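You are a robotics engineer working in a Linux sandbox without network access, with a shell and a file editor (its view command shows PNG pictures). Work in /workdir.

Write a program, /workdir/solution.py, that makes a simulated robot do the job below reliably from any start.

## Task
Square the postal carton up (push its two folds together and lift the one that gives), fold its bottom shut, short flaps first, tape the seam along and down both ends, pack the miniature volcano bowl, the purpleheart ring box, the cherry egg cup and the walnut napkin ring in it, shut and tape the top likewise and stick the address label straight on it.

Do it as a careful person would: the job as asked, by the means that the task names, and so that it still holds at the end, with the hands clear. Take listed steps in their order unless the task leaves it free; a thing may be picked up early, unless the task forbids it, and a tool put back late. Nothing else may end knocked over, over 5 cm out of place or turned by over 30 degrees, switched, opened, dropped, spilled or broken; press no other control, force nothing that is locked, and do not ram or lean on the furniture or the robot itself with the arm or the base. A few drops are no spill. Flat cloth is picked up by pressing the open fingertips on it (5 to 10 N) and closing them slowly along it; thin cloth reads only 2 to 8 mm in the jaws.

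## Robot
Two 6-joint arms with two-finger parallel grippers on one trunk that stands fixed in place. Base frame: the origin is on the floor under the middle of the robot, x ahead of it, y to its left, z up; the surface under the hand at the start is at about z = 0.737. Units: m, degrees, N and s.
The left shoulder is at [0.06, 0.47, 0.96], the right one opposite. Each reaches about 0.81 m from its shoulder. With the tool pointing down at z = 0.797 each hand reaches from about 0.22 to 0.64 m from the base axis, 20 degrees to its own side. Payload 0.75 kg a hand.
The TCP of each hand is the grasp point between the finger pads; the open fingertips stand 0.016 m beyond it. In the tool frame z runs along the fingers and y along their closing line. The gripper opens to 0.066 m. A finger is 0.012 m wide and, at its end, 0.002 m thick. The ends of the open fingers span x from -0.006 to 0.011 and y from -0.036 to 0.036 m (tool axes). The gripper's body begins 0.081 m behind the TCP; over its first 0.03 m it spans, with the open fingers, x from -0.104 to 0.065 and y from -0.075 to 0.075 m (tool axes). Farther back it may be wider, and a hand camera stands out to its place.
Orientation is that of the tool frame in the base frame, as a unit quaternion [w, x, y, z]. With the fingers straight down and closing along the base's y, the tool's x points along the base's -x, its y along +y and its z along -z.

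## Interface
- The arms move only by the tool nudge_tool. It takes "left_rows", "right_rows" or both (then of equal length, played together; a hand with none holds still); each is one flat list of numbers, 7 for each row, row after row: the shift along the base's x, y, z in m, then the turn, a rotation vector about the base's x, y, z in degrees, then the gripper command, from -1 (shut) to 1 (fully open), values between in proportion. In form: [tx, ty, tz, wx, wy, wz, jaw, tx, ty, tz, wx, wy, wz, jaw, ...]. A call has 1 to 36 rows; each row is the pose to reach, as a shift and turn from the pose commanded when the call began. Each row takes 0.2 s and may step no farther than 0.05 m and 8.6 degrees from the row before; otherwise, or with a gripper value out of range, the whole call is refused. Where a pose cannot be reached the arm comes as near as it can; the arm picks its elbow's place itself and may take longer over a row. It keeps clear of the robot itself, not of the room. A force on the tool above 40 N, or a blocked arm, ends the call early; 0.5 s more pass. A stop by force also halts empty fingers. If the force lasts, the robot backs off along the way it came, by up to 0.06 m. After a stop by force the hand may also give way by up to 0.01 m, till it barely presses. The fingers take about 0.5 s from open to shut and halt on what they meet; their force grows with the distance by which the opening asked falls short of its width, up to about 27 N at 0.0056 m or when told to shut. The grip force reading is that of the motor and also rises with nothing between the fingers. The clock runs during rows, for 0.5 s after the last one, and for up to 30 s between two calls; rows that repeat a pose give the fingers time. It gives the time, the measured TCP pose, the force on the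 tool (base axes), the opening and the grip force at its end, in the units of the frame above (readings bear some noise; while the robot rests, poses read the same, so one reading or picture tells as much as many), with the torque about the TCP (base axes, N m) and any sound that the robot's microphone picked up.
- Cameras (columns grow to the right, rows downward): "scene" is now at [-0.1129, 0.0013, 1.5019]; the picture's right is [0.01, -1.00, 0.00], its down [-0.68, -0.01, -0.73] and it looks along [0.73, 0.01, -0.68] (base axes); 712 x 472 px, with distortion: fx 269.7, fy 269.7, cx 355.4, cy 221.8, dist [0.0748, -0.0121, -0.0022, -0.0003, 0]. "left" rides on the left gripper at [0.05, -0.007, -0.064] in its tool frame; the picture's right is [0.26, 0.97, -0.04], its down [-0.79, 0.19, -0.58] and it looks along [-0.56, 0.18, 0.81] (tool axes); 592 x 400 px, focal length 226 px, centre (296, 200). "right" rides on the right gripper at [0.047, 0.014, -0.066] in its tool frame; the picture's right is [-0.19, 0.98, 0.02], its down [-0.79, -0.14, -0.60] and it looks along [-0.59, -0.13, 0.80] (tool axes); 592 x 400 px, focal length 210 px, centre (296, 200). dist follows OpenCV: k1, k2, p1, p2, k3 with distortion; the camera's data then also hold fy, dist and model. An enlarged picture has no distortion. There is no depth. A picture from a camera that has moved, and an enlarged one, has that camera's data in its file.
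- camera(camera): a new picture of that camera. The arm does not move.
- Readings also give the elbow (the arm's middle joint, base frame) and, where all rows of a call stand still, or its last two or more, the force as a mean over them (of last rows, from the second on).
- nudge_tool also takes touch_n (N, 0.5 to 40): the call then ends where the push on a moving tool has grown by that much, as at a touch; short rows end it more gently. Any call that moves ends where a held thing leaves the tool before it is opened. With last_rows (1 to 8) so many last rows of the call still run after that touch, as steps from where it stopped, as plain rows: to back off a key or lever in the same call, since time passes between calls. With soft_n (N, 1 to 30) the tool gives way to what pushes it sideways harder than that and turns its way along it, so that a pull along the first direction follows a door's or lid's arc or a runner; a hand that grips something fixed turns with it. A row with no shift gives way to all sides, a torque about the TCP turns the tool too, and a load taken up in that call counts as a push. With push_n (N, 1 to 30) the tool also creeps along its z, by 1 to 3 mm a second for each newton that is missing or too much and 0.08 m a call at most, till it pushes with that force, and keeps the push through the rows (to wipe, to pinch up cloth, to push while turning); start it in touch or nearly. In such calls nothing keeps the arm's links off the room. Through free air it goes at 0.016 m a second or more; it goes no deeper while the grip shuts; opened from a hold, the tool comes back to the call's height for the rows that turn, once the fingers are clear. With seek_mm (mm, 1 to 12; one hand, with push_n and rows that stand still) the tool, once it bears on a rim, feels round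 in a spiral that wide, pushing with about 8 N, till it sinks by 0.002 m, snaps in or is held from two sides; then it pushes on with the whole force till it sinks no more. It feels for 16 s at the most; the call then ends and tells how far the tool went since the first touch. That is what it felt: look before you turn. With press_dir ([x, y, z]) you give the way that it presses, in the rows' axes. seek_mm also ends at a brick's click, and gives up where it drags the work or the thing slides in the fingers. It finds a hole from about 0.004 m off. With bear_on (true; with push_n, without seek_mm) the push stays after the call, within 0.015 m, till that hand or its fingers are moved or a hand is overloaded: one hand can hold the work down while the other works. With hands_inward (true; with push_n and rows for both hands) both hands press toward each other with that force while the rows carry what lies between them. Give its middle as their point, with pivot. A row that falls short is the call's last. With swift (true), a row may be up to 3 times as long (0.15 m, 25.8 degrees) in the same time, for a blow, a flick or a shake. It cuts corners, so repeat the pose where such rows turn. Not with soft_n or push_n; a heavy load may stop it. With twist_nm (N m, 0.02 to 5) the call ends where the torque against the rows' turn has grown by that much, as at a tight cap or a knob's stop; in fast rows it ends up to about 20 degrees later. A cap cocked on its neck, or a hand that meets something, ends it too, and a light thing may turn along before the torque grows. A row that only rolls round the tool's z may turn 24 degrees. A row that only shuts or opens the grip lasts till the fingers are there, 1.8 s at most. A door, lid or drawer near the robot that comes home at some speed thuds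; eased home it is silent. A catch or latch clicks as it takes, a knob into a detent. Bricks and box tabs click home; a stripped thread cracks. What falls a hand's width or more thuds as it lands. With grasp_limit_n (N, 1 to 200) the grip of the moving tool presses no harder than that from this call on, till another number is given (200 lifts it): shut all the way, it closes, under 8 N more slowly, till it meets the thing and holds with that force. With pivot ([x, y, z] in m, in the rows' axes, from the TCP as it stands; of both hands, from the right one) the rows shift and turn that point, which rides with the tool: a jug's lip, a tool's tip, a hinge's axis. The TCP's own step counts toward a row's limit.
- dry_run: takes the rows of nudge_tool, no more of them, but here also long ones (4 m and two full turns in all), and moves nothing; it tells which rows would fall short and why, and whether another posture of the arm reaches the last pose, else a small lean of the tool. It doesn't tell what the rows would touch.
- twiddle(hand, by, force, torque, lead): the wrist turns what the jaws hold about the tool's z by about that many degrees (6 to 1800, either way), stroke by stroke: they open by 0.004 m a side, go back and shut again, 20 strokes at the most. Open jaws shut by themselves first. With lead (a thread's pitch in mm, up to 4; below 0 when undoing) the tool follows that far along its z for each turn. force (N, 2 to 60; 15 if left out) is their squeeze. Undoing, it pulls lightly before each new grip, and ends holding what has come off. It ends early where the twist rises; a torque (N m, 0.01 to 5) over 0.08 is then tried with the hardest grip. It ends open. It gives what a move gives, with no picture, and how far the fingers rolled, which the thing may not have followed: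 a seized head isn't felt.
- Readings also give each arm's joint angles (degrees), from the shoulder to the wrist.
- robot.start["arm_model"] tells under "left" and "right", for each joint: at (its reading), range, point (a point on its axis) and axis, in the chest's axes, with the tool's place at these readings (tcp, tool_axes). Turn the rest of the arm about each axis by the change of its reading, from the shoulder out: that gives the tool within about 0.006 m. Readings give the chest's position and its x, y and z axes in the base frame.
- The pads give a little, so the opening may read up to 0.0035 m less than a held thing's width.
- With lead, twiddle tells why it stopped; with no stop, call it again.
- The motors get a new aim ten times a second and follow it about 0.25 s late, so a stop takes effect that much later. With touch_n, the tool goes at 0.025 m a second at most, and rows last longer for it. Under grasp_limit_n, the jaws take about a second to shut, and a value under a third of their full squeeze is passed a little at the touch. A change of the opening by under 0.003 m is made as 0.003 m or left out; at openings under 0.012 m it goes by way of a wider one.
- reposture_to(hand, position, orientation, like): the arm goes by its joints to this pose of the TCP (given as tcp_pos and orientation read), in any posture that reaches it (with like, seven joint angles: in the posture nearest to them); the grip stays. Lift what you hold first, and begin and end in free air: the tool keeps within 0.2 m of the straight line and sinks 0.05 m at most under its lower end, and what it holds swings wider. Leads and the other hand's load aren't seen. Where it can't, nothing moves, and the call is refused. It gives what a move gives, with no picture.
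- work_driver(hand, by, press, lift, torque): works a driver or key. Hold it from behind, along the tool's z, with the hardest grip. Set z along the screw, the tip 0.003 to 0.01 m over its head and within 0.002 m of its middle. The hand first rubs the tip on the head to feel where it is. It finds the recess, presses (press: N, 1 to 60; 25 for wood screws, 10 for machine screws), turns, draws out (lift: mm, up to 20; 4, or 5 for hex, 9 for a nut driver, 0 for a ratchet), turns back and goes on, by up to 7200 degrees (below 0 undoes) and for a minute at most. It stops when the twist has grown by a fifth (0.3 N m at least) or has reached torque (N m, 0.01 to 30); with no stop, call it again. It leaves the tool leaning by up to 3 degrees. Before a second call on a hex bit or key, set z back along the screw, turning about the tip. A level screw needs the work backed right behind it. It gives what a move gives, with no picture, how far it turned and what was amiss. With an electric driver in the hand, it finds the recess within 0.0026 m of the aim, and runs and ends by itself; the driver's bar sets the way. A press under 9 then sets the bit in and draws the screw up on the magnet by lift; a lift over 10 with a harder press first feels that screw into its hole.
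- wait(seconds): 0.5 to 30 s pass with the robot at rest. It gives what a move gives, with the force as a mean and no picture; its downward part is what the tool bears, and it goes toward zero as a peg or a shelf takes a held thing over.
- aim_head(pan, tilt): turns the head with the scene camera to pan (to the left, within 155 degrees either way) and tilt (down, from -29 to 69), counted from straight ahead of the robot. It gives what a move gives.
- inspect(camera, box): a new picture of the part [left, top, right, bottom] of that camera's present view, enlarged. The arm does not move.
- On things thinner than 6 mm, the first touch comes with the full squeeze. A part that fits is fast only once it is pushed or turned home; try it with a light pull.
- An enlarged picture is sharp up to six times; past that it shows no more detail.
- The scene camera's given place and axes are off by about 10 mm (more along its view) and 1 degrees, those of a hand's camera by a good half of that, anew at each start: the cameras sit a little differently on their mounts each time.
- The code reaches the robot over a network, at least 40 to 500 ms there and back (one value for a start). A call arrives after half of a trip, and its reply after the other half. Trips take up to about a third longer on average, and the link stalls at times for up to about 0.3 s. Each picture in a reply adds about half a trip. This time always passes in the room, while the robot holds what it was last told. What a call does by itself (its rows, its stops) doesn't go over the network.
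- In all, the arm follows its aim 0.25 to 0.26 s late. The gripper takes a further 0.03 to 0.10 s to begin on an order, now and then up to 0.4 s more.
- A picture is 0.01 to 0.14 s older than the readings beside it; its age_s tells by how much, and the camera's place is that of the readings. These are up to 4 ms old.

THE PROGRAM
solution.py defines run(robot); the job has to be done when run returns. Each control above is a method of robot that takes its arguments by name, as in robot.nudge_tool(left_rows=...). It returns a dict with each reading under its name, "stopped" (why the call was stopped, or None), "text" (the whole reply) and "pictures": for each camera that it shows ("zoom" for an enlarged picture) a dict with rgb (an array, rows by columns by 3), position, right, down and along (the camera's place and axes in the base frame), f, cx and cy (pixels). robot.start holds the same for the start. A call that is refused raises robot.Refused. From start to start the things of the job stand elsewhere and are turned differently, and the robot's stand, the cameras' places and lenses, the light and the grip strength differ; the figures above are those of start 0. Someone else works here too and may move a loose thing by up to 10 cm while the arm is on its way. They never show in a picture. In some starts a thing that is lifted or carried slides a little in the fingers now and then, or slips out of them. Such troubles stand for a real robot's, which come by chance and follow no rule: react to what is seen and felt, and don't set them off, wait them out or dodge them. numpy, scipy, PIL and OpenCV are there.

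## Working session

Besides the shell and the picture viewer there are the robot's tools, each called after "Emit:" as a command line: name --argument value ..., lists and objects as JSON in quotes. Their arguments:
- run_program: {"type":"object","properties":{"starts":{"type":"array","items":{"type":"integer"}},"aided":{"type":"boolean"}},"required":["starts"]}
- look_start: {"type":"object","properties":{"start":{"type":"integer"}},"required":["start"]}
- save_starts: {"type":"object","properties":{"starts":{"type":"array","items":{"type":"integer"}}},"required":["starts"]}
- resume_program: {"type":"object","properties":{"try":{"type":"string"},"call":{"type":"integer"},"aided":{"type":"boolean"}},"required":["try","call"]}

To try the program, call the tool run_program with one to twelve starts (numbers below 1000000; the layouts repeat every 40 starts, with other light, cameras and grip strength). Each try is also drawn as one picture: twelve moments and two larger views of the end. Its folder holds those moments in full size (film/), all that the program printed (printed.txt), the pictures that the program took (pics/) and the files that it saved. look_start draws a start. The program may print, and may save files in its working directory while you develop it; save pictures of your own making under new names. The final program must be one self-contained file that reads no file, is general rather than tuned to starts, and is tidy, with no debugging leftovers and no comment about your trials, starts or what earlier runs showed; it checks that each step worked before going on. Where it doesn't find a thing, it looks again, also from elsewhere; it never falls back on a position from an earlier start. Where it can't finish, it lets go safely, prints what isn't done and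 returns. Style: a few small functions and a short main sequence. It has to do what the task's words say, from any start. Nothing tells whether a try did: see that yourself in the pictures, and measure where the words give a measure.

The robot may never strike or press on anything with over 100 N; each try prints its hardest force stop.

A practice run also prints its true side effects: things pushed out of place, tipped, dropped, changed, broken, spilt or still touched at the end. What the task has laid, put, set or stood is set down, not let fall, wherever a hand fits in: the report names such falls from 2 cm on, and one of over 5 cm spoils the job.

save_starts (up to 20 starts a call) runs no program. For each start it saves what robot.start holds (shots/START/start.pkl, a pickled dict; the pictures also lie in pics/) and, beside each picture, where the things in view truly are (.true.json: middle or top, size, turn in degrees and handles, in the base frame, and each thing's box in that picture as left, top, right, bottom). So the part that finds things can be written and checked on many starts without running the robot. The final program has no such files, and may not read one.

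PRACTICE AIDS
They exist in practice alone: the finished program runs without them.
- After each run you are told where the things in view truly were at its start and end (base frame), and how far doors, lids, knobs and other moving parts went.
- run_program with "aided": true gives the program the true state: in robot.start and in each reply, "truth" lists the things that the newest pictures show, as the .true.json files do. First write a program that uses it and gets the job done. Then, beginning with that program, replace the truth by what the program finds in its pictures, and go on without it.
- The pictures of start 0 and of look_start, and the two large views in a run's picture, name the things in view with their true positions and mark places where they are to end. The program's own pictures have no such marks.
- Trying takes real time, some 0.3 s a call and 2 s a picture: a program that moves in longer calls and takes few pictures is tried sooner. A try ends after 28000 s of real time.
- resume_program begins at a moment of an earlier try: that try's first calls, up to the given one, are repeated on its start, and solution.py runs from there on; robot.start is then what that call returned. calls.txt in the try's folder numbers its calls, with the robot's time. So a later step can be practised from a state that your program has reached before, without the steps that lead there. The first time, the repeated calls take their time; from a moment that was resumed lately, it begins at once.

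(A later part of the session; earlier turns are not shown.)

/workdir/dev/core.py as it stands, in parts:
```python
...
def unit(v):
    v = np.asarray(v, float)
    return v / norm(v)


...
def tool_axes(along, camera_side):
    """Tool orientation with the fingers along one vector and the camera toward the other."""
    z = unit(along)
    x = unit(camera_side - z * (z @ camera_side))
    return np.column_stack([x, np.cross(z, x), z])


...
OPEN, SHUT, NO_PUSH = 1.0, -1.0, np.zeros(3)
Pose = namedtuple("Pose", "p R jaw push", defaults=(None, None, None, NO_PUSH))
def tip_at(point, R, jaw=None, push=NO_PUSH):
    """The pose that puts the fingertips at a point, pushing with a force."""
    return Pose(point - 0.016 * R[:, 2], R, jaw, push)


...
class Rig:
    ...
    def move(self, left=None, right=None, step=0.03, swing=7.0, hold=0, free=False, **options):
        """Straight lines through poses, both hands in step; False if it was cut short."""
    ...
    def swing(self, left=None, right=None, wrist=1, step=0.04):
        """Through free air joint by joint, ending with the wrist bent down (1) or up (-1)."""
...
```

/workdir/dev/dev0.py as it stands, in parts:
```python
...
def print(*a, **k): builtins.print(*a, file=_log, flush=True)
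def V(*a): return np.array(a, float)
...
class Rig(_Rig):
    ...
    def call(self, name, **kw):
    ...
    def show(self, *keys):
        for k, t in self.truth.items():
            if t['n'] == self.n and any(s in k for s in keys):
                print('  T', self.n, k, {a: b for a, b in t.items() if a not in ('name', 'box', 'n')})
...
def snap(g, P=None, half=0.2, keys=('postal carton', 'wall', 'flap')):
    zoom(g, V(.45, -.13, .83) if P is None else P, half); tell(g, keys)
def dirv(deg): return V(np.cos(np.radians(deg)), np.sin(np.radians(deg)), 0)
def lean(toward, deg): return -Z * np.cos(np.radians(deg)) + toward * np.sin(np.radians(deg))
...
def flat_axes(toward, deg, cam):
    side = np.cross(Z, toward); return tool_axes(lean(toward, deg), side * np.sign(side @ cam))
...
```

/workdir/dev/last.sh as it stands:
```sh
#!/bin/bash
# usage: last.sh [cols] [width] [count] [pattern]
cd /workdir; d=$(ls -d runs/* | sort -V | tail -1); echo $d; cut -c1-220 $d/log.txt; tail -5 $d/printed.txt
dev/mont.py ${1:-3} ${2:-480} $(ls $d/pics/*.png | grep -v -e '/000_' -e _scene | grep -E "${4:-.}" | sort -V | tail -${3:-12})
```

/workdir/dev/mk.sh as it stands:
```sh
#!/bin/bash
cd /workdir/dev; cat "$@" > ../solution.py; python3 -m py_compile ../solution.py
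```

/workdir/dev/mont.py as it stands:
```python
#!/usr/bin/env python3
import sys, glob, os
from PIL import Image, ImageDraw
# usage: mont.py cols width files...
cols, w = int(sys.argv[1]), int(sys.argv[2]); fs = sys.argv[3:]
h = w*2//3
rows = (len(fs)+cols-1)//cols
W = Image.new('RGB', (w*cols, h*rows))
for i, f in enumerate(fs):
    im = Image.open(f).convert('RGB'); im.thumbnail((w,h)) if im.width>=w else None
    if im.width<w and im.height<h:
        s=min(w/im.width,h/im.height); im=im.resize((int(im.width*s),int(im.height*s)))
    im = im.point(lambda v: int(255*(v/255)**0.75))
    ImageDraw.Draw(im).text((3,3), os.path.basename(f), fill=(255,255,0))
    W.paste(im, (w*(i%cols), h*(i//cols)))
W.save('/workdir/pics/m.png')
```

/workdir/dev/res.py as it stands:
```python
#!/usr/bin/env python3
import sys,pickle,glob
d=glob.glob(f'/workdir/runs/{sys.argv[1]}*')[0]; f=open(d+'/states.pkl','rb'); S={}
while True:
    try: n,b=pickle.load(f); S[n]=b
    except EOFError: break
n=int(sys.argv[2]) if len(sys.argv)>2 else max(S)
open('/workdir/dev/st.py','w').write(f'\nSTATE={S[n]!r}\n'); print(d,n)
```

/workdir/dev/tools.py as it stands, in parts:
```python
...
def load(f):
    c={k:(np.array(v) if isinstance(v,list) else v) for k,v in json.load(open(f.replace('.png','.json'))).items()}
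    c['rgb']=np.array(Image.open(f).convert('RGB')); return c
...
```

```bash
cd /workdir; dev/last.sh 3 480 6; ls runs/026_start18 runs/026_start18/film; cat shots/18/pics/000_scene.true.json | python3 -c "
import json,sys
for t in json.load(sys.stdin)['things']: print({k:v for k,v in t.items() if k!='box'})"
```

```text
runs/026_start18
[2] l tip 440 43 869 err 1 2 1 rot 0 -0 -0 F -5 4 1 gap 0.0 q 36 42 68 38 65 0
[2] r tip 303 -313 872 err -1 1 -1 rot -0 0 0 F 4 2 -1 gap 0.0 q 14 -12 147 48 36 -2
[3] l tip 440 43 775 err 1 2 -3 rot 0 0 0 F 1 1 2 gap 0.0 q 36 50 71 43 57 -8
[3] r tip 303 -314 783 err -0 -0 0 rot 0 -0 0 F 1 1 2 gap 0.0 q 13 9 151 89 26 -50
[4] l tip 441 41 749 err 2 -0 3 rot -0 0 -0 F -7 8 7 gap 0.0 q 36 54 69 44 56 -11
[4] r tip 302 -316 752 err -1 -2 -1 rot -0 0 -0 F -3 -1 4 gap 0.0 q 13 17 151 105 27 -67
[5] l tip 443 35 749 err 7 3 1 rot -0 -0 1 F -4 12 4 gap 0.0 q 37 54 68 44 55 -9
[5] r tip 306 -307 752 err -1 -2 -2 rot -0 0 -0 F -7 -9 5 gap 0.0 q 16 18 150 106 26 -66
  ! 6 ['stopped in row 7 (left hand): the arm was blocked; the commanded pose is now the measured one']
[6] l tip 445 36 749 err 0 0 0 rot 0 0 0 F 2 1 -0 gap 0.0 q 36 54 68 44 55 -9
[6] r tip 311 -302 792 err 0 0 0 rot 0 0 0 F -2 -2 0 gap 0.0 q 17 7 149 83 24 -39
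  T 8 bbf:-0 btf:-0 bw:170 fbf:0 ftf:0 lbf:-0 ltf:-0 lw:10 postal carton [0.416, -0.07, 0.752] yaw -111.0 tilt 3 rbf:-0
[9] l tip 434 24 756 err -2 -9 9 rot -1 -1 -1 F 6 -4 -6 gap 0.0 q 38 54 69 44 54 -10
[9] r tip 347 -200 897 err 1 2 3 rot -0 0 -0 F -4 -4 3 gap 0.0 q 24 3 144 111 41 -54
  T 10 bbf:0 bw:98 fbf:0 lbf:0 ltf:0 lw:82 postal carton [0.405, -0.084, 0.751] yaw -111.0 tilt 2 rbf:-0 rtf:-0 rw:82
[11] l tip 422 -2 860 err -6 -14 14 rot -1 -1 -0 F -1 2 2 gap 0.0 q 33 51 73 80 70 -32
[11] r tip 362 -159 902 err 1 3 3 rot 0 0 0 F -4 -3 3 gap 0.0 q 26 20 142 133 67 -76
  T 12 bbf:0 bw:52 fbf:0 lbf:0 ltf:0 lw:128 postal carton [0.394, -0.098, 0.804] yaw -110.0 tilt 28 rbf:-0 rtf:-0 rw:128
[13] l tip 460 7 903 err 44 29 6 rot 0 -1 6 F 0 24 2 gap 0.0 q 29 55 71 98 78 -38
[13] r tip 395 -139 893 err 17 -17 4 rot 1 0 -3 F -11 -25 7 gap 0.0 q 29 32 134 142 80 -81
  T 14 bbf:0 bw:45 fbf:0 lbf:0 ltf:0 lw:135 postal carton [0.441, -0.073, 0.82] yaw -109.0 tilt 46 rbf:-0 rtf:-0 rw:135
AC 0.16008824750740444
[15] l tip 416 -30 966 err 1 -7 8 rot -0 -1 1 F 8 -2 -4 gap 0.0 q 35 48 72 97 78 -32
[15] r tip 357 -178 961 err 2 2 3 rot 0 -0 -0 F 3 0 -4 gap 0.0 q 22 13 145 132 76 -74
  T 16 bbf:0 bw:45 fbf:0 lbf:0 ltf:0 lw:135 postal carton [0.395, -0.113, 0.885] yaw -109.0 tilt 44 rbf:-0 rtf:-0 rw:135
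[17] l tip 451 -58 969 err 0 -7 12 rot 1 -1 0 F -8 7 1 gap 0.0 q 35 58 51 93 76 70
[17] r tip 393 -208 961 err 3 1 3 rot -0 0 -0 F -5 -2 2 gap 0.0 q 14 15 140 122 76 21
  T 18 bbf:0 bw:45 fbf:0 lbf:0 ltf:0 lw:135 postal carton [0.348, -0.117, 0.949] yaw -151.0 tilt 87 rbf:-0 rtf:-0 rw:135
runs/026_start18:
calls.pkl
calls.txt
film
film.png
log.txt
pics
printed.txt
solution.py
start.pkl
states.pkl

runs/026_start18/film:
00_0s.png
01_5s.png
02_5s.png
03_11s.png
04_11s.png
05_11s.png
06_19s.png
07_19s.png
08_24s.png
09_30s.png
10_30s.png
11_31s.png
{'name': 'postal carton', 'centre': [0.412, -0.072, 0.746], 'size': [0.21, 0.101, 0.004], 'yaw': -111.0, 'tilt': 0, 'foot_top_z': [0.744, 0.747]}
{'name': 'miniature volcano bowl', 'centre': [0.454, 0.081, 0.755], 'size': [0.058, 0.043, 0.022], 'yaw': 130.0, 'tilt': 0, 'foot_top_z': [0.744, 0.766]}
{'name': 'postal carton inside', 'top': [0.37, -0.057, 0.822], 'size': [0.198, 0.138], 'yaw': -111.0}
{'name': 'purpleheart ring box', 'centre': [0.403, 0.127, 0.764], 'size': [0.044, 0.044, 0.041], 'yaw': -103.0, 'tilt': 0, 'foot_top_z': [0.744, 0.785]}
{'name': 'cherry egg cup', 'centre': [0.287, 0.081, 0.763], 'size': [0.043, 0.042, 0.038], 'yaw': 120.0, 'tilt': 0, 'foot_top_z': [0.744, 0.782]}
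{'name': 'walnut napkin ring', 'centre': [0.451, 0.211, 0.761], 'size': [0.048, 0.048, 0.034], 'yaw': -16.0, 'tilt': 0, 'foot_top_z': [0.744, 0.778]}
{'name': 'address label', 'centre': [0.581, 0.16, 0.819], 'size': [0.076, 0.114, 0.0], 'yaw': -106.0, 'tilt': 0, 'foot_top_z': [0.818, 0.82]}
{'name': 'postal carton back bottom flap', 'centre': [0.276, -0.181, 0.755], 'handles': [[0.236, -0.202, 0.755]], 'moves': 'turns', 'axis': [-0.35, -0.93, 0.0], 'pivot': [0.311, -0.195, 0.755], 'now': 0.0, 'shut_open': [90.0, 0.0]}
{'name': 'postal carton back wall', 'centre': [0.359, -0.213, 0.755], 'moves': 'turns', 'axis': [-0.93, 0.35, 0.0], 'pivot': [0.321, -0.311, 0.753], 'now': 178.0, 'shut_open': [90.0, 0.0]}
{'name': 'postal carton front bottom flap', 'centre': [0.329, -0.041, 0.746], 'handles': [[0.313, 0.001, 0.746]], 'moves': 'turns', 'axis': [0.35, 0.93, 0.0], 'pivot': [0.364, -0.054, 0.746], 'now': 0.0, 'shut_open': [90.0, 0.0]}
{'name': 'postal carton left bottom flap', 'centre': [0.343, -0.014, 0.752], 'handles': [[0.307, -0.026, 0.753]], 'moves': 'turns', 'axis': [-0.35, -0.93, 0.03], 'pivot': [0.379, -0.028, 0.752], 'now': 0.0, 'shut_open': [90.0, 0.0]}
{'name': 'postal carton left wall', 'centre': [0.423, -0.044, 0.752], 'moves': 'turns', 'axis': [-0.93, 0.35, 0.0], 'pivot': [0.396, -0.114, 0.753], 'now': 2.0, 'shut_open': [90.0, 0.0]}
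{'name': 'jaw screw', 'centre': [0.369, 0.294, 0.778], 'size': [0.01, 0.01, 0.018], 'yaw': -169.0, 'tilt': 0, 'foot_top_z': [0.769, 0.787]}
{'name': 'postal carton back top flap', 'centre': [0.442, -0.244, 0.755], 'handles': [[0.47, -0.255, 0.755]], 'moves': 'turns', 'axis': [0.35, 0.93, 0.0], 'pivot': [0.406, -0.231, 0.755], 'now': 0.0, 'shut_open': [90.0, 0.0]}
{'name': 'postal carton front top flap', 'centre': [0.495, -0.104, 0.746], 'handles': [[0.523, -0.115, 0.746]], 'moves': 'turns', 'axis': [-0.35, -0.93, 0.0], 'pivot': [0.459, -0.09, 0.746], 'now': 0.0, 'shut_open': [90.0, 0.0]}
{'name': 'jaw screw', 'centre': [0.414, 0.303, 0.778], 'size': [0.01, 0.01, 0.018], 'yaw': -169.0, 'tilt': 0, 'foot_top_z': [0.769, 0.787]}
```

View /workdir/pics/m.png

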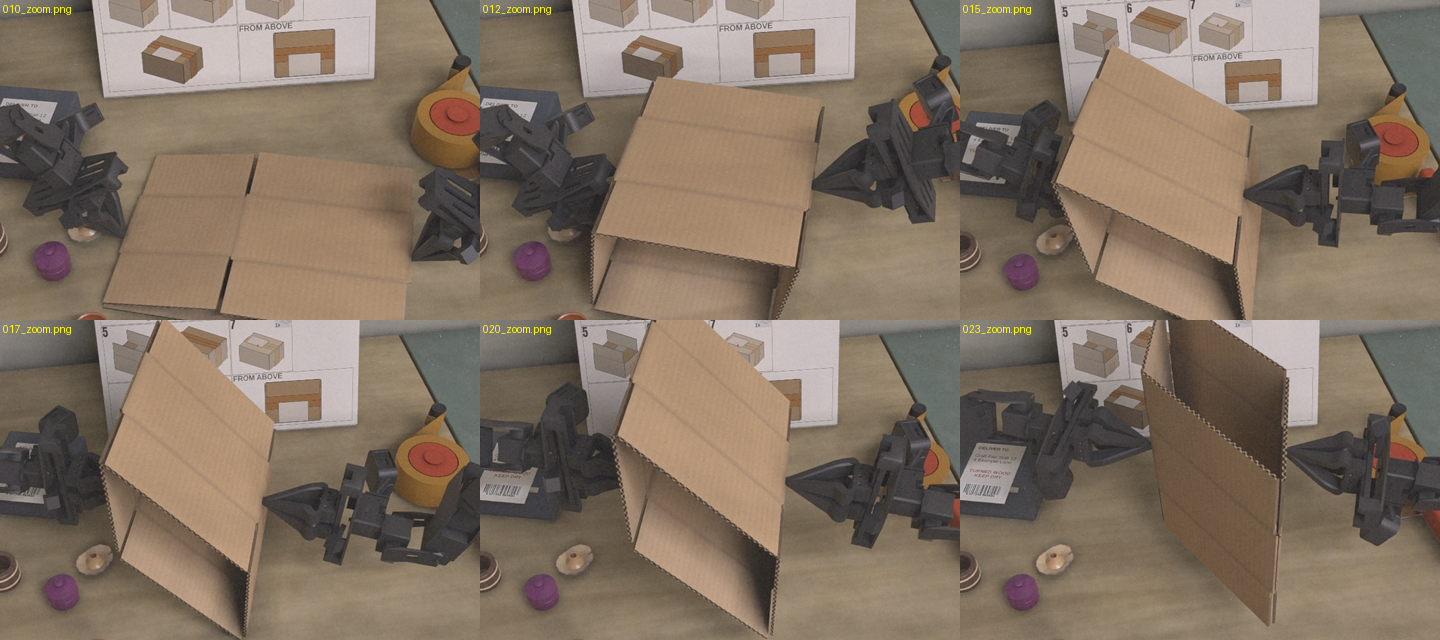

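Emit:
look_start --start 18

```text
clock: 0.0
left_tcp_pos: [0.328, 0.132, 1.0175]
left_orientation: [-0.007, 0.003, 1.0, 0.009]
left_contact_force: [-0.4, -0.1, -0.8]
left_moment: [0.01, 0.0, -0.04]
left_finger_gap: 0.066
left_grip_force: 0.1
left_joint angles: [51.6, 15.2, 0.0, 78.0, 0.0, 88.1, 51.3]
left_elbow: [0.1449, 0.3632, 1.2341]
right_tcp_pos: [0.3281, -0.1293, 0.9982]
right_orientation: [-0.008, -0.003, 1.0, -0.01]
right_contact_force: [-0.8, -0.2, -0.2]
right_moment: [0.0, 0.0, 0.01]
right_finger_gap: 0.066
right_grip_force: 0.0
right_joint angles: [51.8, 16.1, 0.0, 80.4, 0.0, 84.9, 51.4]
right_elbow: [0.1471, -0.36, 1.2319]
chest position: [-0.0, -0.0, 0.9598]
chest axes: [[1.0, -0.0001, 0.0], [0.0001, 1.0, 0.0], [0.0, 0.0, 1.0]]
head pan, tilt: [-14.6, 52.9]
pictures: runs/027_start18/pics/000_scene.png, runs/027_start18/pics/000_right.png, runs/027_start18/pics/000_left.png
```

```bash
cd /workdir; ls runs/007_start18/pics | head -30; python3 - <<'E'
import cv2
a=cv2.imread('runs/027_start18/pics/000_scene.png'); print(a.shape)
E
cat dev/tools.py dev/mont.py dev/layouts.py
```

```text
000_left.json
000_left.png
000_right.json
000_right.png
000_scene.json
000_scene.png
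004_zoom.json
004_zoom.png
005_zoom.json
005_zoom.png
006_zoom.json
006_zoom.png
009_zoom.json
009_zoom.png
011_zoom.json
011_zoom.png
013_zoom.json
013_zoom.png
016_zoom.json
016_zoom.png
019_zoom.json
019_zoom.png
(472, 712, 3)
import sys, json, glob, numpy as np, cv2
sys.path.insert(0,'/workdir/dev')
from PIL import Image
X,Y,Z=np.eye(3)
def project(cam, P):
    d = np.asarray(P, float) - cam['position']
    x, y, z = d @ cam['right'], d @ cam['down'], d @ cam['along']
    x, y = x / z, y / z
    if 'dist' in cam:
        k1, k2, p1, p2, k3 = cam['dist']; r2 = x * x + y * y; s = 1 + k1 * r2 + k2 * r2 * r2 + k3 * r2 ** 3
        x, y = x * s + 2 * p1 * x * y + p2 * (r2 + 2 * x * x), y * s + p1 * (r2 + 2 * y * y) + 2 * p2 * x * y
    return np.stack([cam['cx'] + cam['f'] * x, cam['cy'] + cam.get('fy', cam['f']) * y], -1)
def load(f):
    c={k:(np.array(v) if isinstance(v,list) else v) for k,v in json.load(open(f.replace('.png','.json'))).items()}
    c['rgb']=np.array(Image.open(f).convert('RGB')); return c
def rect(cam,o,a,b,ra,rb,res,grid=0.02,gamma=0.7):
    A,B=np.meshgrid(np.arange(ra[0],ra[1],res),np.arange(rb[0],rb[1],res))
    uv=project(cam,o+A[...,None]*a+B[...,None]*b).astype(np.float32)
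    im=cv2.remap(cam['rgb'],uv[...,0],uv[...,1],cv2.INTER_LINEAR)
    im=(255*(im/255.)**gamma).astype(np.uint8)
    if grid:
        ov=im.copy()
        for k in range(int(np.ceil(ra[0]/grid)),int(ra[1]/grid)+1):
            x=int(round((k*grid-ra[0])/res)); cv2.line(ov,(x,0),(x,im.shape[0]),(0,255,255),1); cv2.putText(im,str(round(k*grid*1000)),(x+1,10),0,0.35,(255,255,0))
        for k in range(int(np.ceil(rb[0]/grid)),int(rb[1]/grid)+1):
            y=int(round((k*grid-rb[0])/res)); cv2.line(ov,(0,y),(im.shape[1],y),(0,255,255),1); cv2.putText(im,str(round(k*grid*1000)),(0,y-1),0,0.35,(255,255,0))
        im=cv2.addWeighted(im,0.75,ov,0.25,0)
    return im
def save(im,f='/workdir/pics/m.png'): Image.fromarray(im).save(f)
#!/usr/bin/env python3
import sys, glob, os
from PIL import Image, ImageDraw
# usage: mont.py cols width files...
cols, w = int(sys.argv[1]), int(sys.argv[2]); fs = sys.argv[3:]
h = w*2//3
rows = (len(fs)+cols-1)//cols
W = Image.new('RGB', (w*cols, h*rows))
for i, f in enumerate(fs):
    im = Image.open(f).convert('RGB'); im.thumbnail((w,h)) if im.width>=w else None
    if im.width<w and im.height<h:
        s=min(w/im.width,h/im.height); im=im.resize((int(im.width*s),int(im.height*s)))
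    im = im.point(lambda v: int(255*(v/255)**0.75))
    ImageDraw.Draw(im).text((3,3), os.path.basename(f), fill=(255,255,0))
    W.paste(im, (w*(i%cols), h*(i//cols)))
W.save('/workdir/pics/m.png')
import pickle,json,glob,os,numpy as np,cv2
def things(s):
    T={}
    for f in glob.glob(f'/workdir/shots/{s}/pics/*.true.json'):
        for t in json.load(open(f))['things']: T[t['name']]=t
    f=f'/workdir/runs/007_start{s}/data.pkl'
    if os.path.exists(f):
        for t in pickle.load(open(f,'rb'))['truth'].values(): T[t['name']]=t
    return T
if __name__=='__main__':
  W=np.full((5*190,4*370,3),255,np.uint8); names=set()
  for s in range(20):
    T=things(s); im=W[s//4*190:s//4*190+190,s%4*370:s%4*370+370]; names|=set(T)
    px=lambda p:(int((.55-p[1])*300),int((.8-p[0])*300))
    for x in np.arange(.2,.8,.1): cv2.line(im,px((x,.55)),px((x,-.65)),(225,)*3)
    for y in np.arange(-.6,.55,.1): cv2.line(im,px((.2,y)),px((.78,y)),(150,)*3 if abs(y)<.01 else (225,)*3)
    def box(c,sz,yaw,col):
        u=np.array([np.cos(np.radians(yaw)),np.sin(np.radians(yaw))]); v=np.array([-u[1],u[0]])
        cv2.polylines(im,[np.array([px(np.array(c[:2])+a*u*sz[0]/2+b*v*sz[1]/2) for a,b in((1,1),(1,-1),(-1,-1),(-1,1))])],True,col)
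    for n,t in T.items():
        if n=='postal carton':
            y=np.radians(t['yaw']); box(np.array(t['centre'][:2])+.075*np.array([np.cos(y),np.sin(y)]),(.36,.251),t['yaw'],(160,100,0))
        elif 'postal' in n or 'size' not in t: continue
        elif any(k in n for k in('bowl','ring','cup')): cv2.circle(im,px(t['centre']),7,(0,160,0),-1)
        else: box(t['centre'],t['size'],t.get('yaw',0),(255,0,0) if 'gun' in n else (0,0,255) if 'label' in n else (0,0,0))
    cv2.putText(im,str(s),(3,14),0,.5,(0,0,0))
  cv2.imwrite('/workdir/pics/m.png',W[...,::-1]); print([n for n in names if 'postal' not in n])
```

View /workdir/runs/026_start18/film.png

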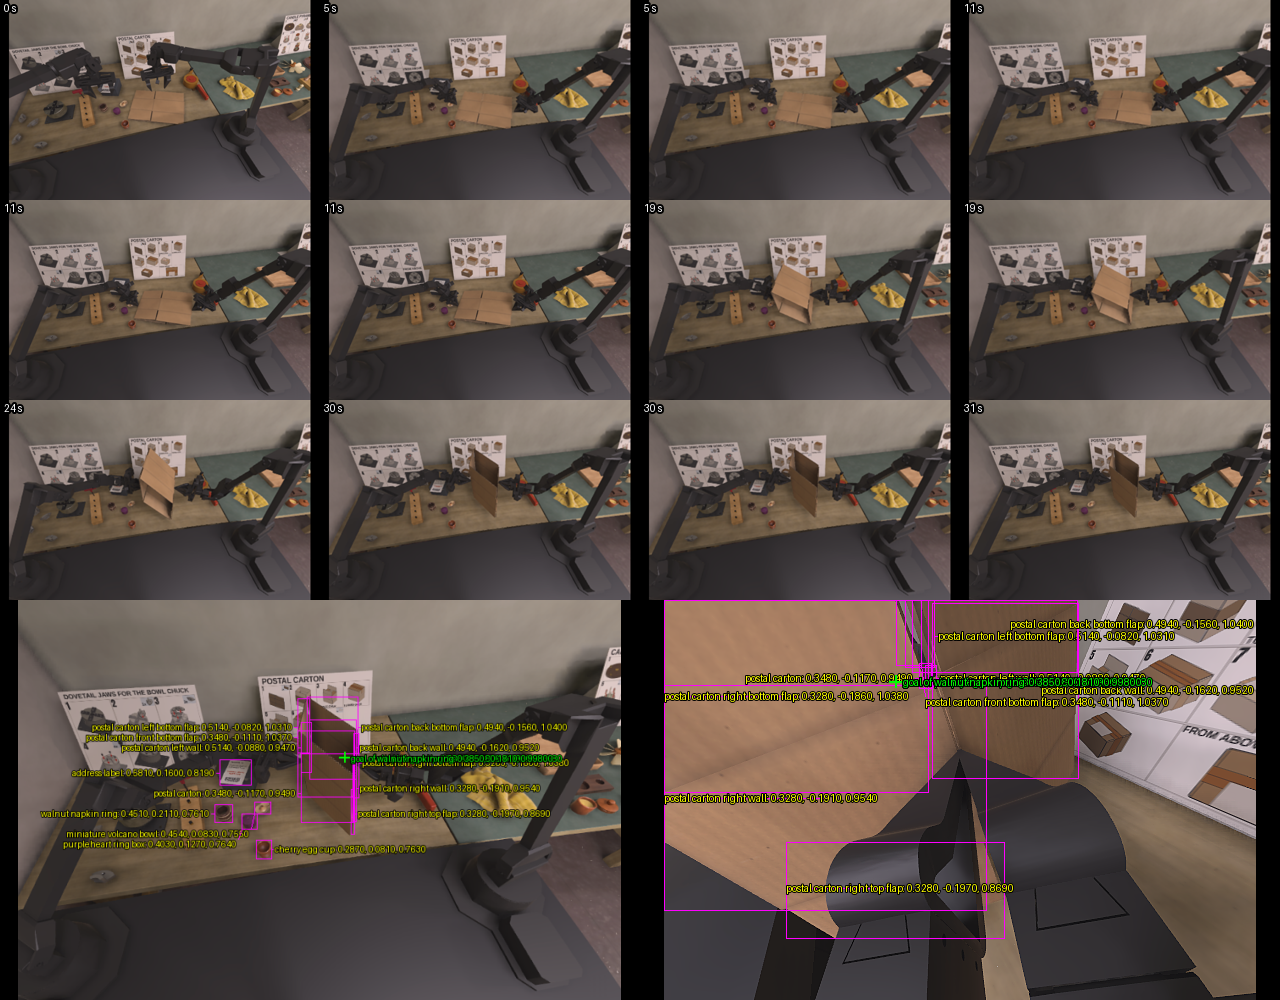

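```bash
cd /workdir/dev; ./res.py 026 18; cat > e3.py <<'E'
def both(g,pairs,**k): return g.move(*map(list,zip(*pairs)),**k)
def corners(m,yaw,dist,tilt,F):
    d=dirv(yaw)
    return [tip_at(m-s*d*dist/2, tool_axes(lean(s*d,90-tilt), Z), SHUT, s*F*d) for s in (1,-1)]
def run(robot):
    g = Rig(robot); T=g.T; S=V(.42,-.13,.88)
    both(g,[corners(V(.41,-.13,T+.21),-90,.19,10,2)],step=.012,swing=4); snap(g,S)
    both(g,[corners(V(.41,-.13,T+.19),-60,.23,20,1.5)],step=.012,swing=4); snap(g,S)
    both(g,[corners(V(.41,-.13,T+.17),-55,.26,20,1.2)],step=.012,swing=4); snap(g,S)
    both(g,[corners(V(.41,-.13,T+.14),-55,.26,20,1.2)],step=.008,swing=4); snap(g,S)
    both(g,[corners(V(.41,-.13,T+.14),-55,.36,20,0)],step=.008,swing=4); snap(g,S)
    g.call('wait',seconds=3); snap(g,S); g.show('flap')
E
./mk.sh core.py dev0.py st.py e3.py; python3 mock.py 026_start18 18
```

```text
/workdir/runs/026_start18 18
  !! limit 22 left -4 sing 25 60 21 0 114 179 25 1
  !! limit 24 left 1 sing 26 64 22 0 117 -163 30 -12
mock done
```

Emit:
resume_program --try "026_start18" --call 18 --aided true

```text
start 18: the program ran to its end; ended at 45 s after 13 calls; force stops 0; side effects: pk carton left bottom is still touched; pk carton front bottom is still touched; picture: runs/028_start18/film.png
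truly, at the start (base frame, m): postal carton middle [0.412, -0.072, 0.746], turned -111.0 degrees; miniature volcano bowl middle [0.454, 0.081, 0.755], turned 130.0 degrees; postal carton inside top [0.37, -0.057, 0.822], turned -111.0 degrees; purpleheart ring box middle [0.403, 0.127, 0.764], turned -103.0 degrees; cherry egg cup middle [0.287, 0.081, 0.763], turned 120.0 degrees; walnut napkin ring middle [0.451, 0.211, 0.761], turned -16.0 degrees; address label middle [0.581, 0.16, 0.819], turned -106.0 degrees; postal carton back bottom flap middle [0.276, -0.181, 0.755], turned to 0.0 degrees (shut 90.0, open 0.0); postal carton back wall middle [0.359, -0.213, 0.755], turned to 178.0 degrees (shut 90.0, open 0.0); postal carton front bottom flap middle [0.329, -0.041, 0.746], turned to 0.0 degrees (shut 90.0, open 0.0); postal carton left bottom flap middle [0.343, -0.014, 0.752], turned to 0.0 degrees (shut 90.0, open 0.0); postal carton left wall middle [0.423, -0.044, 0.752], turned to 2.0 degrees (shut 90.0, open 0.0); jaw screw middle [0.369, 0.294, 0.778], turned -169.0 degrees; postal carton back top flap middle [0.442, -0.244, 0.755], turned to 0.0 degrees (shut 90.0, open 0.0); postal carton front top flap middle [0.495, -0.104, 0.746], turned to 0.0 degrees (shut 90.0, open 0.0); jaw screw middle [0.414, 0.303, 0.778], turned -169.0 degrees
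truly, at the end (base frame, m): postal carton middle [0.319, -0.139, 0.871], turned -95.0 degrees; miniature volcano bowl middle [0.454, 0.083, 0.755], turned 131.0 degrees; postal carton inside top [0.396, -0.147, 0.915], turned -95.0 degrees; purpleheart ring box middle [0.403, 0.127, 0.764], turned -103.0 degrees; cherry egg cup middle [0.287, 0.081, 0.763], turned 120.0 degrees; walnut napkin ring middle [0.451, 0.211, 0.761], turned -16.0 degrees; address label middle [0.581, 0.16, 0.819], turned -106.0 degrees; postal carton left bottom flap middle [0.405, -0.023, 0.956], turned to 0.0 degrees (shut 90.0, open 0.0); postal carton left wall middle [0.405, -0.023, 0.871], turned to 103.4 degrees (shut 90.0, open 0.0); postal carton right bottom flap middle [0.386, -0.236, 0.955], turned to -0.0 degrees (shut 90.0, open 0.0); postal carton front bottom flap middle [0.319, -0.14, 0.959], turned to -0.1 degrees (shut 90.0, open 0.0); postal carton right wall middle [0.386, -0.235, 0.87], turned to 103.4 degrees (shut 90.0, open 0.0); postal carton back bottom flap middle [0.472, -0.119, 0.959], turned to -0.1 degrees (shut 90.0, open 0.0); postal carton back wall middle [0.471, -0.119, 0.871], turned to 76.6 degrees (shut 90.0, open 0.0); postal carton left top flap middle [0.405, -0.023, 0.786], turned to 0.0 degrees (shut 90.0, open 0.0); postal carton right top flap middle [0.386, -0.235, 0.785], turned to -0.0 degrees (shut 90.0, open 0.0)
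truly, parts that move: postal carton back bottom flap turns from 90 (shut) to 0 (open) degrees: 0 at the start, -0.1 to 0 on the way, -0.1 at the end; postal carton back wall turns from 90 (shut) to 0 (open) degrees: 178 at the start, 45 to 178 on the way, 76.6 at the end; postal carton front bottom flap turns from 90 (shut) to 0 (open) degrees: 0 at the start, -0.1 to 0.1 on the way, -0.1 at the end; postal carton left bottom flap turns from 90 (shut) to 0 (open) degrees: 0 at the start, 0 to 0 on the way, 0 at the end; postal carton left wall turns from 90 (shut) to 0 (open) degrees: 2 at the start, 2 to 135 on the way, 103.4 at the end; postal carton back top flap turns from 90 (shut) to 0 (open) degrees: 0 at the start, 0 to 0 on the way, 0 at the end; postal carton front top flap turns from 90 (shut) to 0 (open) degrees: 0 at the start, 0 to 0.1 on the way, 0.1 at the end; postal carton left top flap turns from 90 (shut) to 0 (open) degrees: 0 at the start, 0 to 0 on the way, 0 at the end
```

```bash
cd /workdir; dev/last.sh 3 400 6
```

```text
runs/028_start18
[19] l tip 409 -46 965 err -1 -11 11 rot 1 -1 -0 F 6 -4 -2 gap 0.0 q 41 34 91 106 50 53
[19] r tip 410 -222 957 err 0 3 3 rot -0 -0 -0 F -6 0 1 gap 0.0 q 6 19 120 88 78 41
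  T 21 bbf:0 bw:53 fbf:0 lbf:0 ltf:0 lw:127 postal carton [0.331, -0.135, 0.946] yaw -129.0 tilt 88 rbf:-0 rtf:-0 rw:127
  !! limit 22 left -4 sing 25 60 21 0 114 179 25 1
[22] l tip 347 -42 947 err -5 -12 14 rot 3 -3 -3 F 2 -5 0 gap 0.0 q 60 20 111 176 20 -1
[22] r tip 467 -223 938 err -0 6 4 rot -0 -0 0 F -7 -1 1 gap 0.0 q 8 42 74 62 100 58
  T 23 bbf:-0 bw:75 fbf:-0 lbf:0 ltf:0 lw:105 postal carton [0.324, -0.15, 0.881] yaw -93.0 tilt 94 rbf:-0 rtf:-0 rw:105
  !! limit 24 left 1 sing 26 64 22 0 117 -163 30 -12
  ! 24 ['left hand out of reach, approached as far as the arm can: row 1 (row 1: joint 4 at its end (1 is at the shoulder); short by 0.016 m and 5.0 degrees)']
[24] l tip 348 -42 946 err 0 0 0 rot 0 0 0 F 2 -4 -0 gap 0.0 q 60 20 111 176 20 -1
[24] r tip 473 -225 931 err -12 11 17 rot -0 -0 -3 F -8 -1 1 gap 0.0 q 8 44 70 61 101 58
  T 25 bbf:-0 bw:75 fbf:-0 lbf:0 ltf:0 lw:105 postal carton [0.323, -0.149, 0.88] yaw -94.0 tilt 93 rbf:-0 rtf:-0 rw:105
  !! limit 26 left -4 sing 22 64 27 0 118 -165 35 -9
  ! 26 ['left hand out of reach, approached as far as the arm can: row 3 (row 3: joint 4 at its end (1 is at the shoulder); short by 0.006 m and 5.0 degrees)']
[26] l tip 345 -39 943 err 0 0 0 rot 0 0 0 F 1 -3 0 gap 0.0 q 60 20 112 176 22 -0
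[26] r tip 474 -225 925 err -12 11 41 rot -1 -0 -3 F -4 -1 1 gap 0.0 q 8 45 70 61 101 57
  T 27 bbf:-0 bw:76 fbf:-0 lbf:0 ltf:0 lw:104 postal carton [0.322, -0.147, 0.877] yaw -94.0 tilt 92 rbf:-0 rtf:-0 rw:104
  !! limit 28 left -5 sing 23 66 21 0 129 -165 41 -8
  ! 28 ['left hand out of reach, approached as far as the arm can: row 3 (row 3: joint 4 at its end (1 is at the shoulder); short by 0.006 m and 6.0 degrees)']
[28] l tip 343 -31 936 err 0 0 0 rot 0 0 0 F 1 -5 -1 gap 0.0 q 60 20 114 175 24 2
[28] r tip 480 -232 926 err -34 45 42 rot -0 -1 -3 F -9 -2 1 gap 0.0 q 7 46 69 60 102 57
  T 29 bbf:-0 bw:77 fbf:-0 lbf:0 ltf:0 lw:103 postal carton [0.319, -0.139, 0.871] yaw -95.0 tilt 90 rbf:-0 rtf:-0 rw:103
  T 31 bbf:-0 bw:77 fbf:-0 lbf:0 ltf:0 lw:103 postal carton [0.319, -0.139, 0.871] yaw -95.0 tilt 90 rbf:-0 rtf:-0 rw:103
  T 31 back bottom flap {'centre': [0.472, -0.119, 0.959], 'handles': [[0.468, -0.153, 0.989]], 'moves': 'turns', 'axis': [-0.09, -1.0, 0.0], 'pivot': [0.472, -0.119, 0.921], 'now': -0.1, 'shut_open': [90.0, 0.0]}
  T 31 front bottom flap {'centre': [0.319, -0.14, 0.959], 'handles': [[0.322, -0.106, 0.989]], 'moves': 'turns', 'axis': [0.09, 1.0, 0.0], 'pivot': [0.319, -0.14, 0.921], 'now': -0.1, 'shut_open': [90.0, 0.0]}
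  T 31 left bottom flap {'centre': [0.405, -0.023, 0.956], 'handles': [[0.429, -0.019, 0.985]], 'moves': 'turns', 'axis': [0.99, 0.14, 0.0], 'pivot': [0.405, -0.023, 0.917], 'now': 0.0, 'shut_open': [90.0, 0.0]}
  T 31 left top flap {'centre': [0.405, -0.023, 0.786], 'handles': [[0.405, -0.022, 0.756]], 'moves': 'turns', 'axis': [-0.99, -0.14, 0.0], 'pivot': [0.405, -0.023, 0.824], 'now': 0.0, 'shut_open': [90.0, 0.0]}
  T 31 right bottom flap {'centre': [0.386, -0.236, 0.955], 'handles': [[0.362, -0.239, 0.985]], 'moves': 'turns', 'axis': [-0.99, -0.14, 0.0], 'pivot': [0.386, -0.235, 0.917], 'now': -0.0, 'shut_open': [90.0, 0.0]}
  T 31 right top flap {'centre': [0.386, -0.235, 0.785], 'handles': [[0.386, -0.235, 0.756]], 'moves': 'turns', 'axis': [0.99, 0.14, 0.0], 'pivot': [0.386, -0.235, 0.824], 'now': -0.0, 'shut_open': [90.0, 0.0]}
```

View /workdir/pics/m.png

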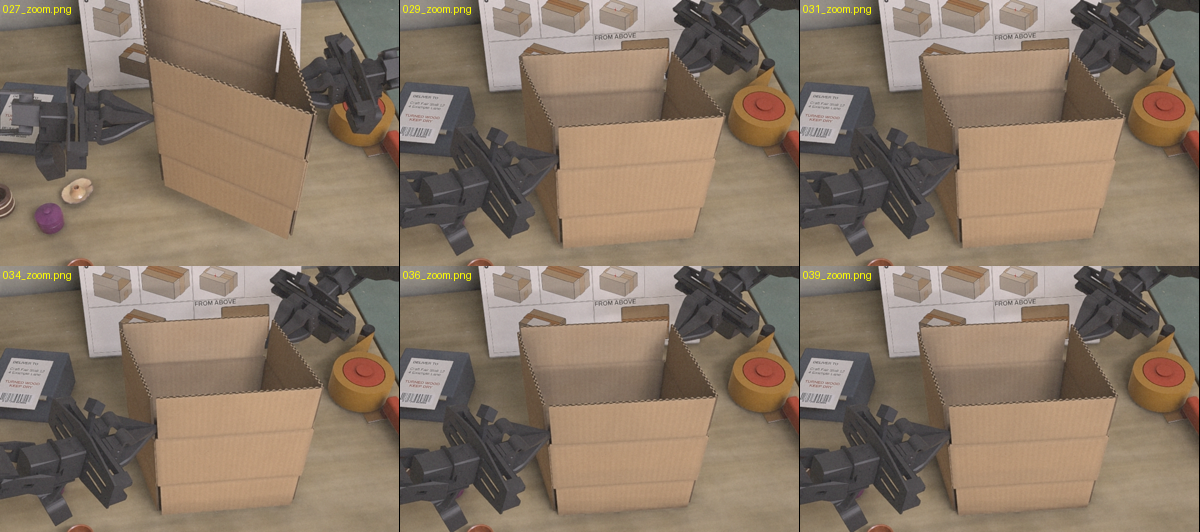

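```bash
cd /workdir/dev; ./res.py 028 31; cat > fl.py <<'E'
def both(g,pairs,**k): return g.move(*map(list,zip(*pairs)),**k)
def hinge(g,name,end='bottom'):
    t=g.truth[f'{name} {end} flap']; m=V(*g.truth['inside']['top']); p=V(*t['pivot']); n=unit(np.cross(Z,t['axis'])); n*=np.sign(n@(m-p)); return p,n
def onflap(h,a,r,t=.004):
    p,n=h; a=np.radians(a); return p+r*(np.cos(a)*Z+np.sin(a)*n)+t*(np.sin(a)*Z-np.cos(a)*n)
up=lambda P,d: P._replace(p=P.p+d)
S0=V(.42,-.13,.88)
E
cat > e3.py <<'E'
def run(robot):
    g = Rig(robot); T=g.T
    H=[hinge(g,'left'),hinge(g,'right')]
    g.move(Pose(g.left.p+V(-.0,.05,.03)),Pose(g.right.p+V(.02,-.05,.03)),step=.015); snap(g,S0)
    H=[hinge(g,'left'),hinge(g,'right')]
    P=lambda a,r,l,t=.004:[tip_at(onflap(h,a,r,t),flat_axes(h[1],l,-X),SHUT) for h in H]
    g.swing(*P(0,.055,40,.04))
    both(g,[P(0,.055,40),P(20,.05,40),P(45,.045,38)],step=.008); snap(g,S0)
    both(g,[P(70,.04,35),P(90,.04,33)],step=.008); snap(g,S0)
    both(g,[P(110,.04,30),P(130,.04,25)],step=.008); snap(g,S0)
    both(g,[P(90,.04,30),P(30,.04,30)],step=.015); snap(g,S0)
    both(g,[P(90,.04,30),P(130,.04,25)],step=.008); g.call('wait',seconds=10); snap(g,S0)
    both(g,[P(90,.04,30),P(30,.04,30)],step=.015); snap(g,S0)
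    g.call('wait',seconds=10); snap(g,S0)
E
./mk.sh core.py dev0.py st.py fl.py e3.py; python3 mock.py 028_start18 31
```

```text
/workdir/runs/028_start18 31
mock done
```

Emit:
resume_program --try "028_start18" --call 31 --aided true

```text
start 18: the program ran to its end; ended at 90 s after 19 calls; force stops 0; side effects: none; picture: runs/029_start18/film.png
truly, at the start (base frame, m): postal carton middle [0.412, -0.072, 0.746], turned -111.0 degrees; miniature volcano bowl middle [0.454, 0.081, 0.755], turned 130.0 degrees; postal carton inside top [0.37, -0.057, 0.822], turned -111.0 degrees; purpleheart ring box middle [0.403, 0.127, 0.764], turned -103.0 degrees; cherry egg cup middle [0.287, 0.081, 0.763], turned 120.0 degrees; walnut napkin ring middle [0.451, 0.211, 0.761], turned -16.0 degrees; address label middle [0.581, 0.16, 0.819], turned -106.0 degrees; postal carton back bottom flap middle [0.276, -0.181, 0.755], turned to 0.0 degrees (shut 90.0, open 0.0); postal carton back wall middle [0.359, -0.213, 0.755], turned to 178.0 degrees (shut 90.0, open 0.0); postal carton front bottom flap middle [0.329, -0.041, 0.746], turned to 0.0 degrees (shut 90.0, open 0.0); postal carton left bottom flap middle [0.343, -0.014, 0.752], turned to 0.0 degrees (shut 90.0, open 0.0); postal carton left wall middle [0.423, -0.044, 0.752], turned to 2.0 degrees (shut 90.0, open 0.0); jaw screw middle [0.369, 0.294, 0.778], turned -169.0 degrees; postal carton back top flap middle [0.442, -0.244, 0.755], turned to 0.0 degrees (shut 90.0, open 0.0); postal carton front top flap middle [0.495, -0.104, 0.746], turned to 0.0 degrees (shut 90.0, open 0.0); jaw screw middle [0.414, 0.303, 0.778], turned -169.0 degrees
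truly, at the end (base frame, m): postal carton middle [0.311, -0.158, 0.87], turned -94.0 degrees; miniature volcano bowl middle [0.454, 0.083, 0.755], turned 131.0 degrees; postal carton inside top [0.388, -0.163, 0.915], turned -94.0 degrees; purpleheart ring box middle [0.403, 0.127, 0.764], turned -103.0 degrees; cherry egg cup middle [0.287, 0.081, 0.763], turned 120.0 degrees; walnut napkin ring middle [0.451, 0.211, 0.761], turned -16.0 degrees; address label middle [0.581, 0.16, 0.819], turned -106.0 degrees; postal carton left bottom flap middle [0.395, -0.057, 0.955], turned to 1.5 degrees (shut 90.0, open 0.0); postal carton front bottom flap middle [0.311, -0.158, 0.959], turned to -0.1 degrees (shut 90.0, open 0.0); postal carton left wall middle [0.395, -0.056, 0.87], turned to 90.5 degrees (shut 90.0, open 0.0); postal carton right bottom flap middle [0.381, -0.27, 0.955], turned to -0.9 degrees (shut 90.0, open 0.0); postal carton back bottom flap middle [0.465, -0.166, 0.959], turned to -0.1 degrees (shut 90.0, open 0.0); postal carton right wall middle [0.381, -0.269, 0.87], turned to 90.5 degrees (shut 90.0, open 0.0); postal carton back wall middle [0.465, -0.166, 0.87], turned to 89.5 degrees (shut 90.0, open 0.0); postal carton left top flap middle [0.395, -0.056, 0.785], turned to 0.0 degrees (shut 90.0, open 0.0); postal carton front top flap middle [0.311, -0.158, 0.782], turned to 0.1 degrees (shut 90.0, open 0.0)
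truly, parts that move: postal carton back bottom flap turns from 90 (shut) to 0 (open) degrees: 0 at the start, -0.1 to 0 on the way, -0.1 at the end; postal carton back wall turns from 90 (shut) to 0 (open) degrees: 178 at the start, 45 to 178 on the way, 89.5 at the end; postal carton front bottom flap turns from 90 (shut) to 0 (open) degrees: 0 at the start, -0.1 to 0.1 on the way, -0.1 at the end; postal carton left bottom flap turns from 90 (shut) to 0 (open) degrees: 0 at the start, 0 to 1.6 on the way, 1.5 at the end; postal carton left wall turns from 90 (shut) to 0 (open) degrees: 2 at the start, 2 to 135 on the way, 90.5 at the end; postal carton back top flap turns from 90 (shut) to 0 (open) degrees: 0 at the start, 0 to 0.4 on the way, 0.4 at the end; postal carton front top flap turns from 90 (shut) to 0 (open) degrees: 0 at the start, 0 to 0.1 on the way, 0.1 at the end; postal carton right wall turns from 90 (shut) to 0 (open) degrees: 135 at the start, 90.5 to 135 on the way, 90.5 at the end
```

```bash
cd /workdir; dev/last.sh 4 360 8
```

```text
runs/029_start18
[32] l tip 347 21 978 err 4 1 12 rot -1 -0 1 F 3 -5 -2 gap 0.0 q 55 9 123 164 23 11
[32] r tip 468 -238 994 err -32 45 39 rot -0 -1 -3 F 6 2 -1 gap 0.0 q 7 38 70 62 106 64
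  T 34 bbf:-0 bw:88 fbf:-0 lbf:-0 ltf:0 lw:92 postal carton [0.321, -0.109, 0.87] yaw -97.0 tilt 90 rbf:-0 rtf:-0 rw:92
[35] l tip 417 32 986 err 4 1 13 rot -1 2 -0 F -7 4 -1 gap 0.0 q 38 26 76 40 61 20
[35] r tip 350 -214 1016 err -33 46 43 rot 3 -0 -1 F 5 2 2 gap 0.0 q 22 -9 117 45 59 7
[36] l tip 413 -33 962 err 6 5 10 rot -1 0 -0 F -6 6 -1 gap 0.0 q 45 35 62 34 60 29
[36] r tip 355 -151 991 err -33 41 39 rot 3 0 -1 F -4 -4 -1 gap 0.0 q 32 -1 112 43 50 15
  T 37 bbf:-0 bw:88 fbf:-0 ftf:0 lbf:2 ltf:0 lw:92 postal carton [0.316, -0.137, 0.87] yaw -96.0 tilt 90 rbf:-0 rw:92
[38] l tip 412 -45 933 err 6 4 12 rot -1 -0 -1 F -5 6 -0 gap 0.0 q 48 40 57 28 62 34
[38] r tip 356 -140 959 err -33 40 38 rot 3 0 -1 F -4 -4 -1 gap 0.0 q 36 4 110 37 48 20
  T 39 bbf:-0 bw:89 fbf:-0 ftf:0 lbf:2 ltf:0 lw:91 postal carton [0.315, -0.15, 0.87] yaw -96.0 tilt 90 rbf:-0 rw:91
[40] l tip 413 -39 906 err 5 4 12 rot -1 -0 -0 F -6 7 -1 gap 0.0 q 49 44 52 20 67 39
[40] r tip 357 -146 936 err -32 41 41 rot 3 -0 -1 F -4 -4 -1 gap 0.0 q 38 6 109 27 48 28
  T 41 bbf:-0 btf:0 bw:89 fbf:-0 ftf:0 lbf:2 ltf:0 lw:91 postal carton [0.313, -0.154, 0.87] yaw -94.0 tilt 90 rbf:-1 rw:91
[42] l tip 407 -30 962 err -2 -4 8 rot -1 1 -1 F 7 -8 0 gap 0.0 q 47 38 55 25 68 36
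[42] r tip 356 -162 988 err -31 42 34 rot 2 0 -0 F 0 -0 -3 gap 0.0 q 34 0 107 31 56 25
  T 43 bbf:-0 bw:89 fbf:-0 ftf:0 lbf:2 ltf:0 lw:91 postal carton [0.312, -0.157, 0.87] yaw -94.0 tilt 90 rbf:-1 rw:91
[44] l tip 413 -39 905 err 6 3 11 rot -1 0 -0 F -6 7 -1 gap 0.0 q 49 45 51 20 67 39
[44] r tip 356 -148 936 err -33 39 41 rot 3 0 -1 F 2 0 2 gap 0.0 q 38 6 109 27 49 28
  T 46 bbf:-0 btf:0 bw:89 fbf:-0 ftf:0 lbf:2 ltf:0 lw:91 postal carton [0.312, -0.157, 0.87] yaw -94.0 tilt 90 rbf:-1 rw:91
[47] l tip 408 -31 963 err -0 -5 9 rot -1 1 -1 F 6 -8 1 gap 0.0 q 47 38 54 25 68 36
[47] r tip 356 -161 988 err -31 43 34 rot 2 0 -0 F -1 1 -3 gap 0.0 q 34 0 107 31 56 25
  T 48 bbf:-0 bw:90 fbf:-0 ftf:0 lbf:2 ltf:0 lw:90 postal carton [0.311, -0.158, 0.87] yaw -94.0 tilt 90 rbf:-1 rw:90
  T 50 bbf:-0 bw:90 fbf:-0 ftf:0 lbf:2 ltf:0 lw:90 postal carton [0.311, -0.158, 0.87] yaw -94.0 tilt 90 rbf:-1 rw:90
```

View /workdir/pics/m.png

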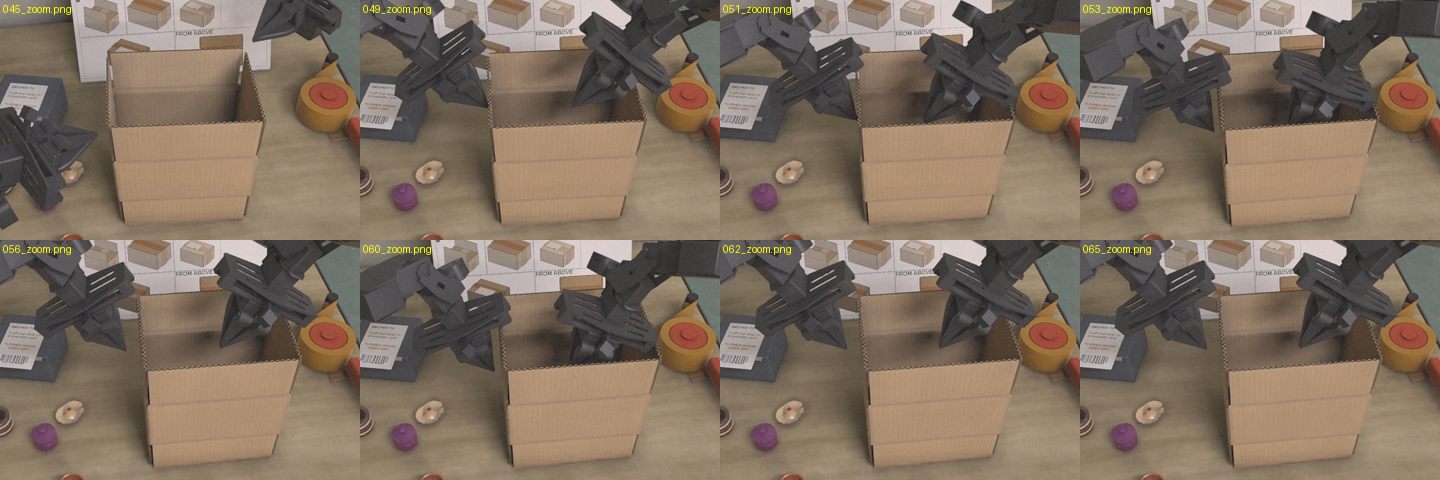

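```bash
cd /workdir; python3 - <<'E'
import pickle
def calls(r):
    f=open(f'runs/{r}/calls.pkl','rb'); o=[]
    while True:
        try: o.append(pickle.load(f))
        except EOFError: return o
c=calls('028_start18')
for i in (5,9):
    print(c[i][0],len(c[i][1]['left_rows'])//7,c[i][2]['stopped'],list(c[i][2].keys()) if i==5 else ''); print('\n'.join(l for l in c[i][2]['text'].split('\n') if not l.startswith(('left_','right_','chest','head'))))
print(c[8][2]['text'][:300])
E
```

```text
nudge_tool 3 None ['stopped', 'text', 'clock', 'left_tcp_pos', 'left_orientation', 'left_contact_force', 'left_moment', 'left_finger_gap', 'left_grip_force', 'left_joint angles', 'left_elbow', 'left hand out of reach, approached as far as the arm can', 'right_tcp_pos', 'right_orientation', 'right_contact_force', 'right_moment', 'right_finger_gap', 'right_grip_force', 'right_joint angles', 'right_elbow', "left joints allow a turn about the tool's z of", "right joints allow a turn about the tool's z of", 'chest position', 'chest axes', 'head pan, tilt', 'stops so far', 'truth']
clock: 37.0
left hand out of reach, approached as far as the arm can: row 1 (row 1: joint 4 at its end (1 is at the shoulder); short by 0.016 m and 5.0 degrees)
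left joints allow a turn about the tool's z of: [170.0, -170.0]
right joints allow a turn about the tool's z of: [110.0, -230.0]
stops so far: 1
nudge_tool 13 None 
clock: 40.6
left hand out of reach, approached as far as the arm can: row 3 (row 3: joint 4 at its end (1 is at the shoulder); short by 0.006 m and 6.0 degrees)
left joints allow a turn about the tool's z of: [170.0, -170.0]
right joints allow a turn about the tool's z of: [110.0, -230.0]
stops so far: 1
3.15 times; it has an f, cx and cy of its own
```

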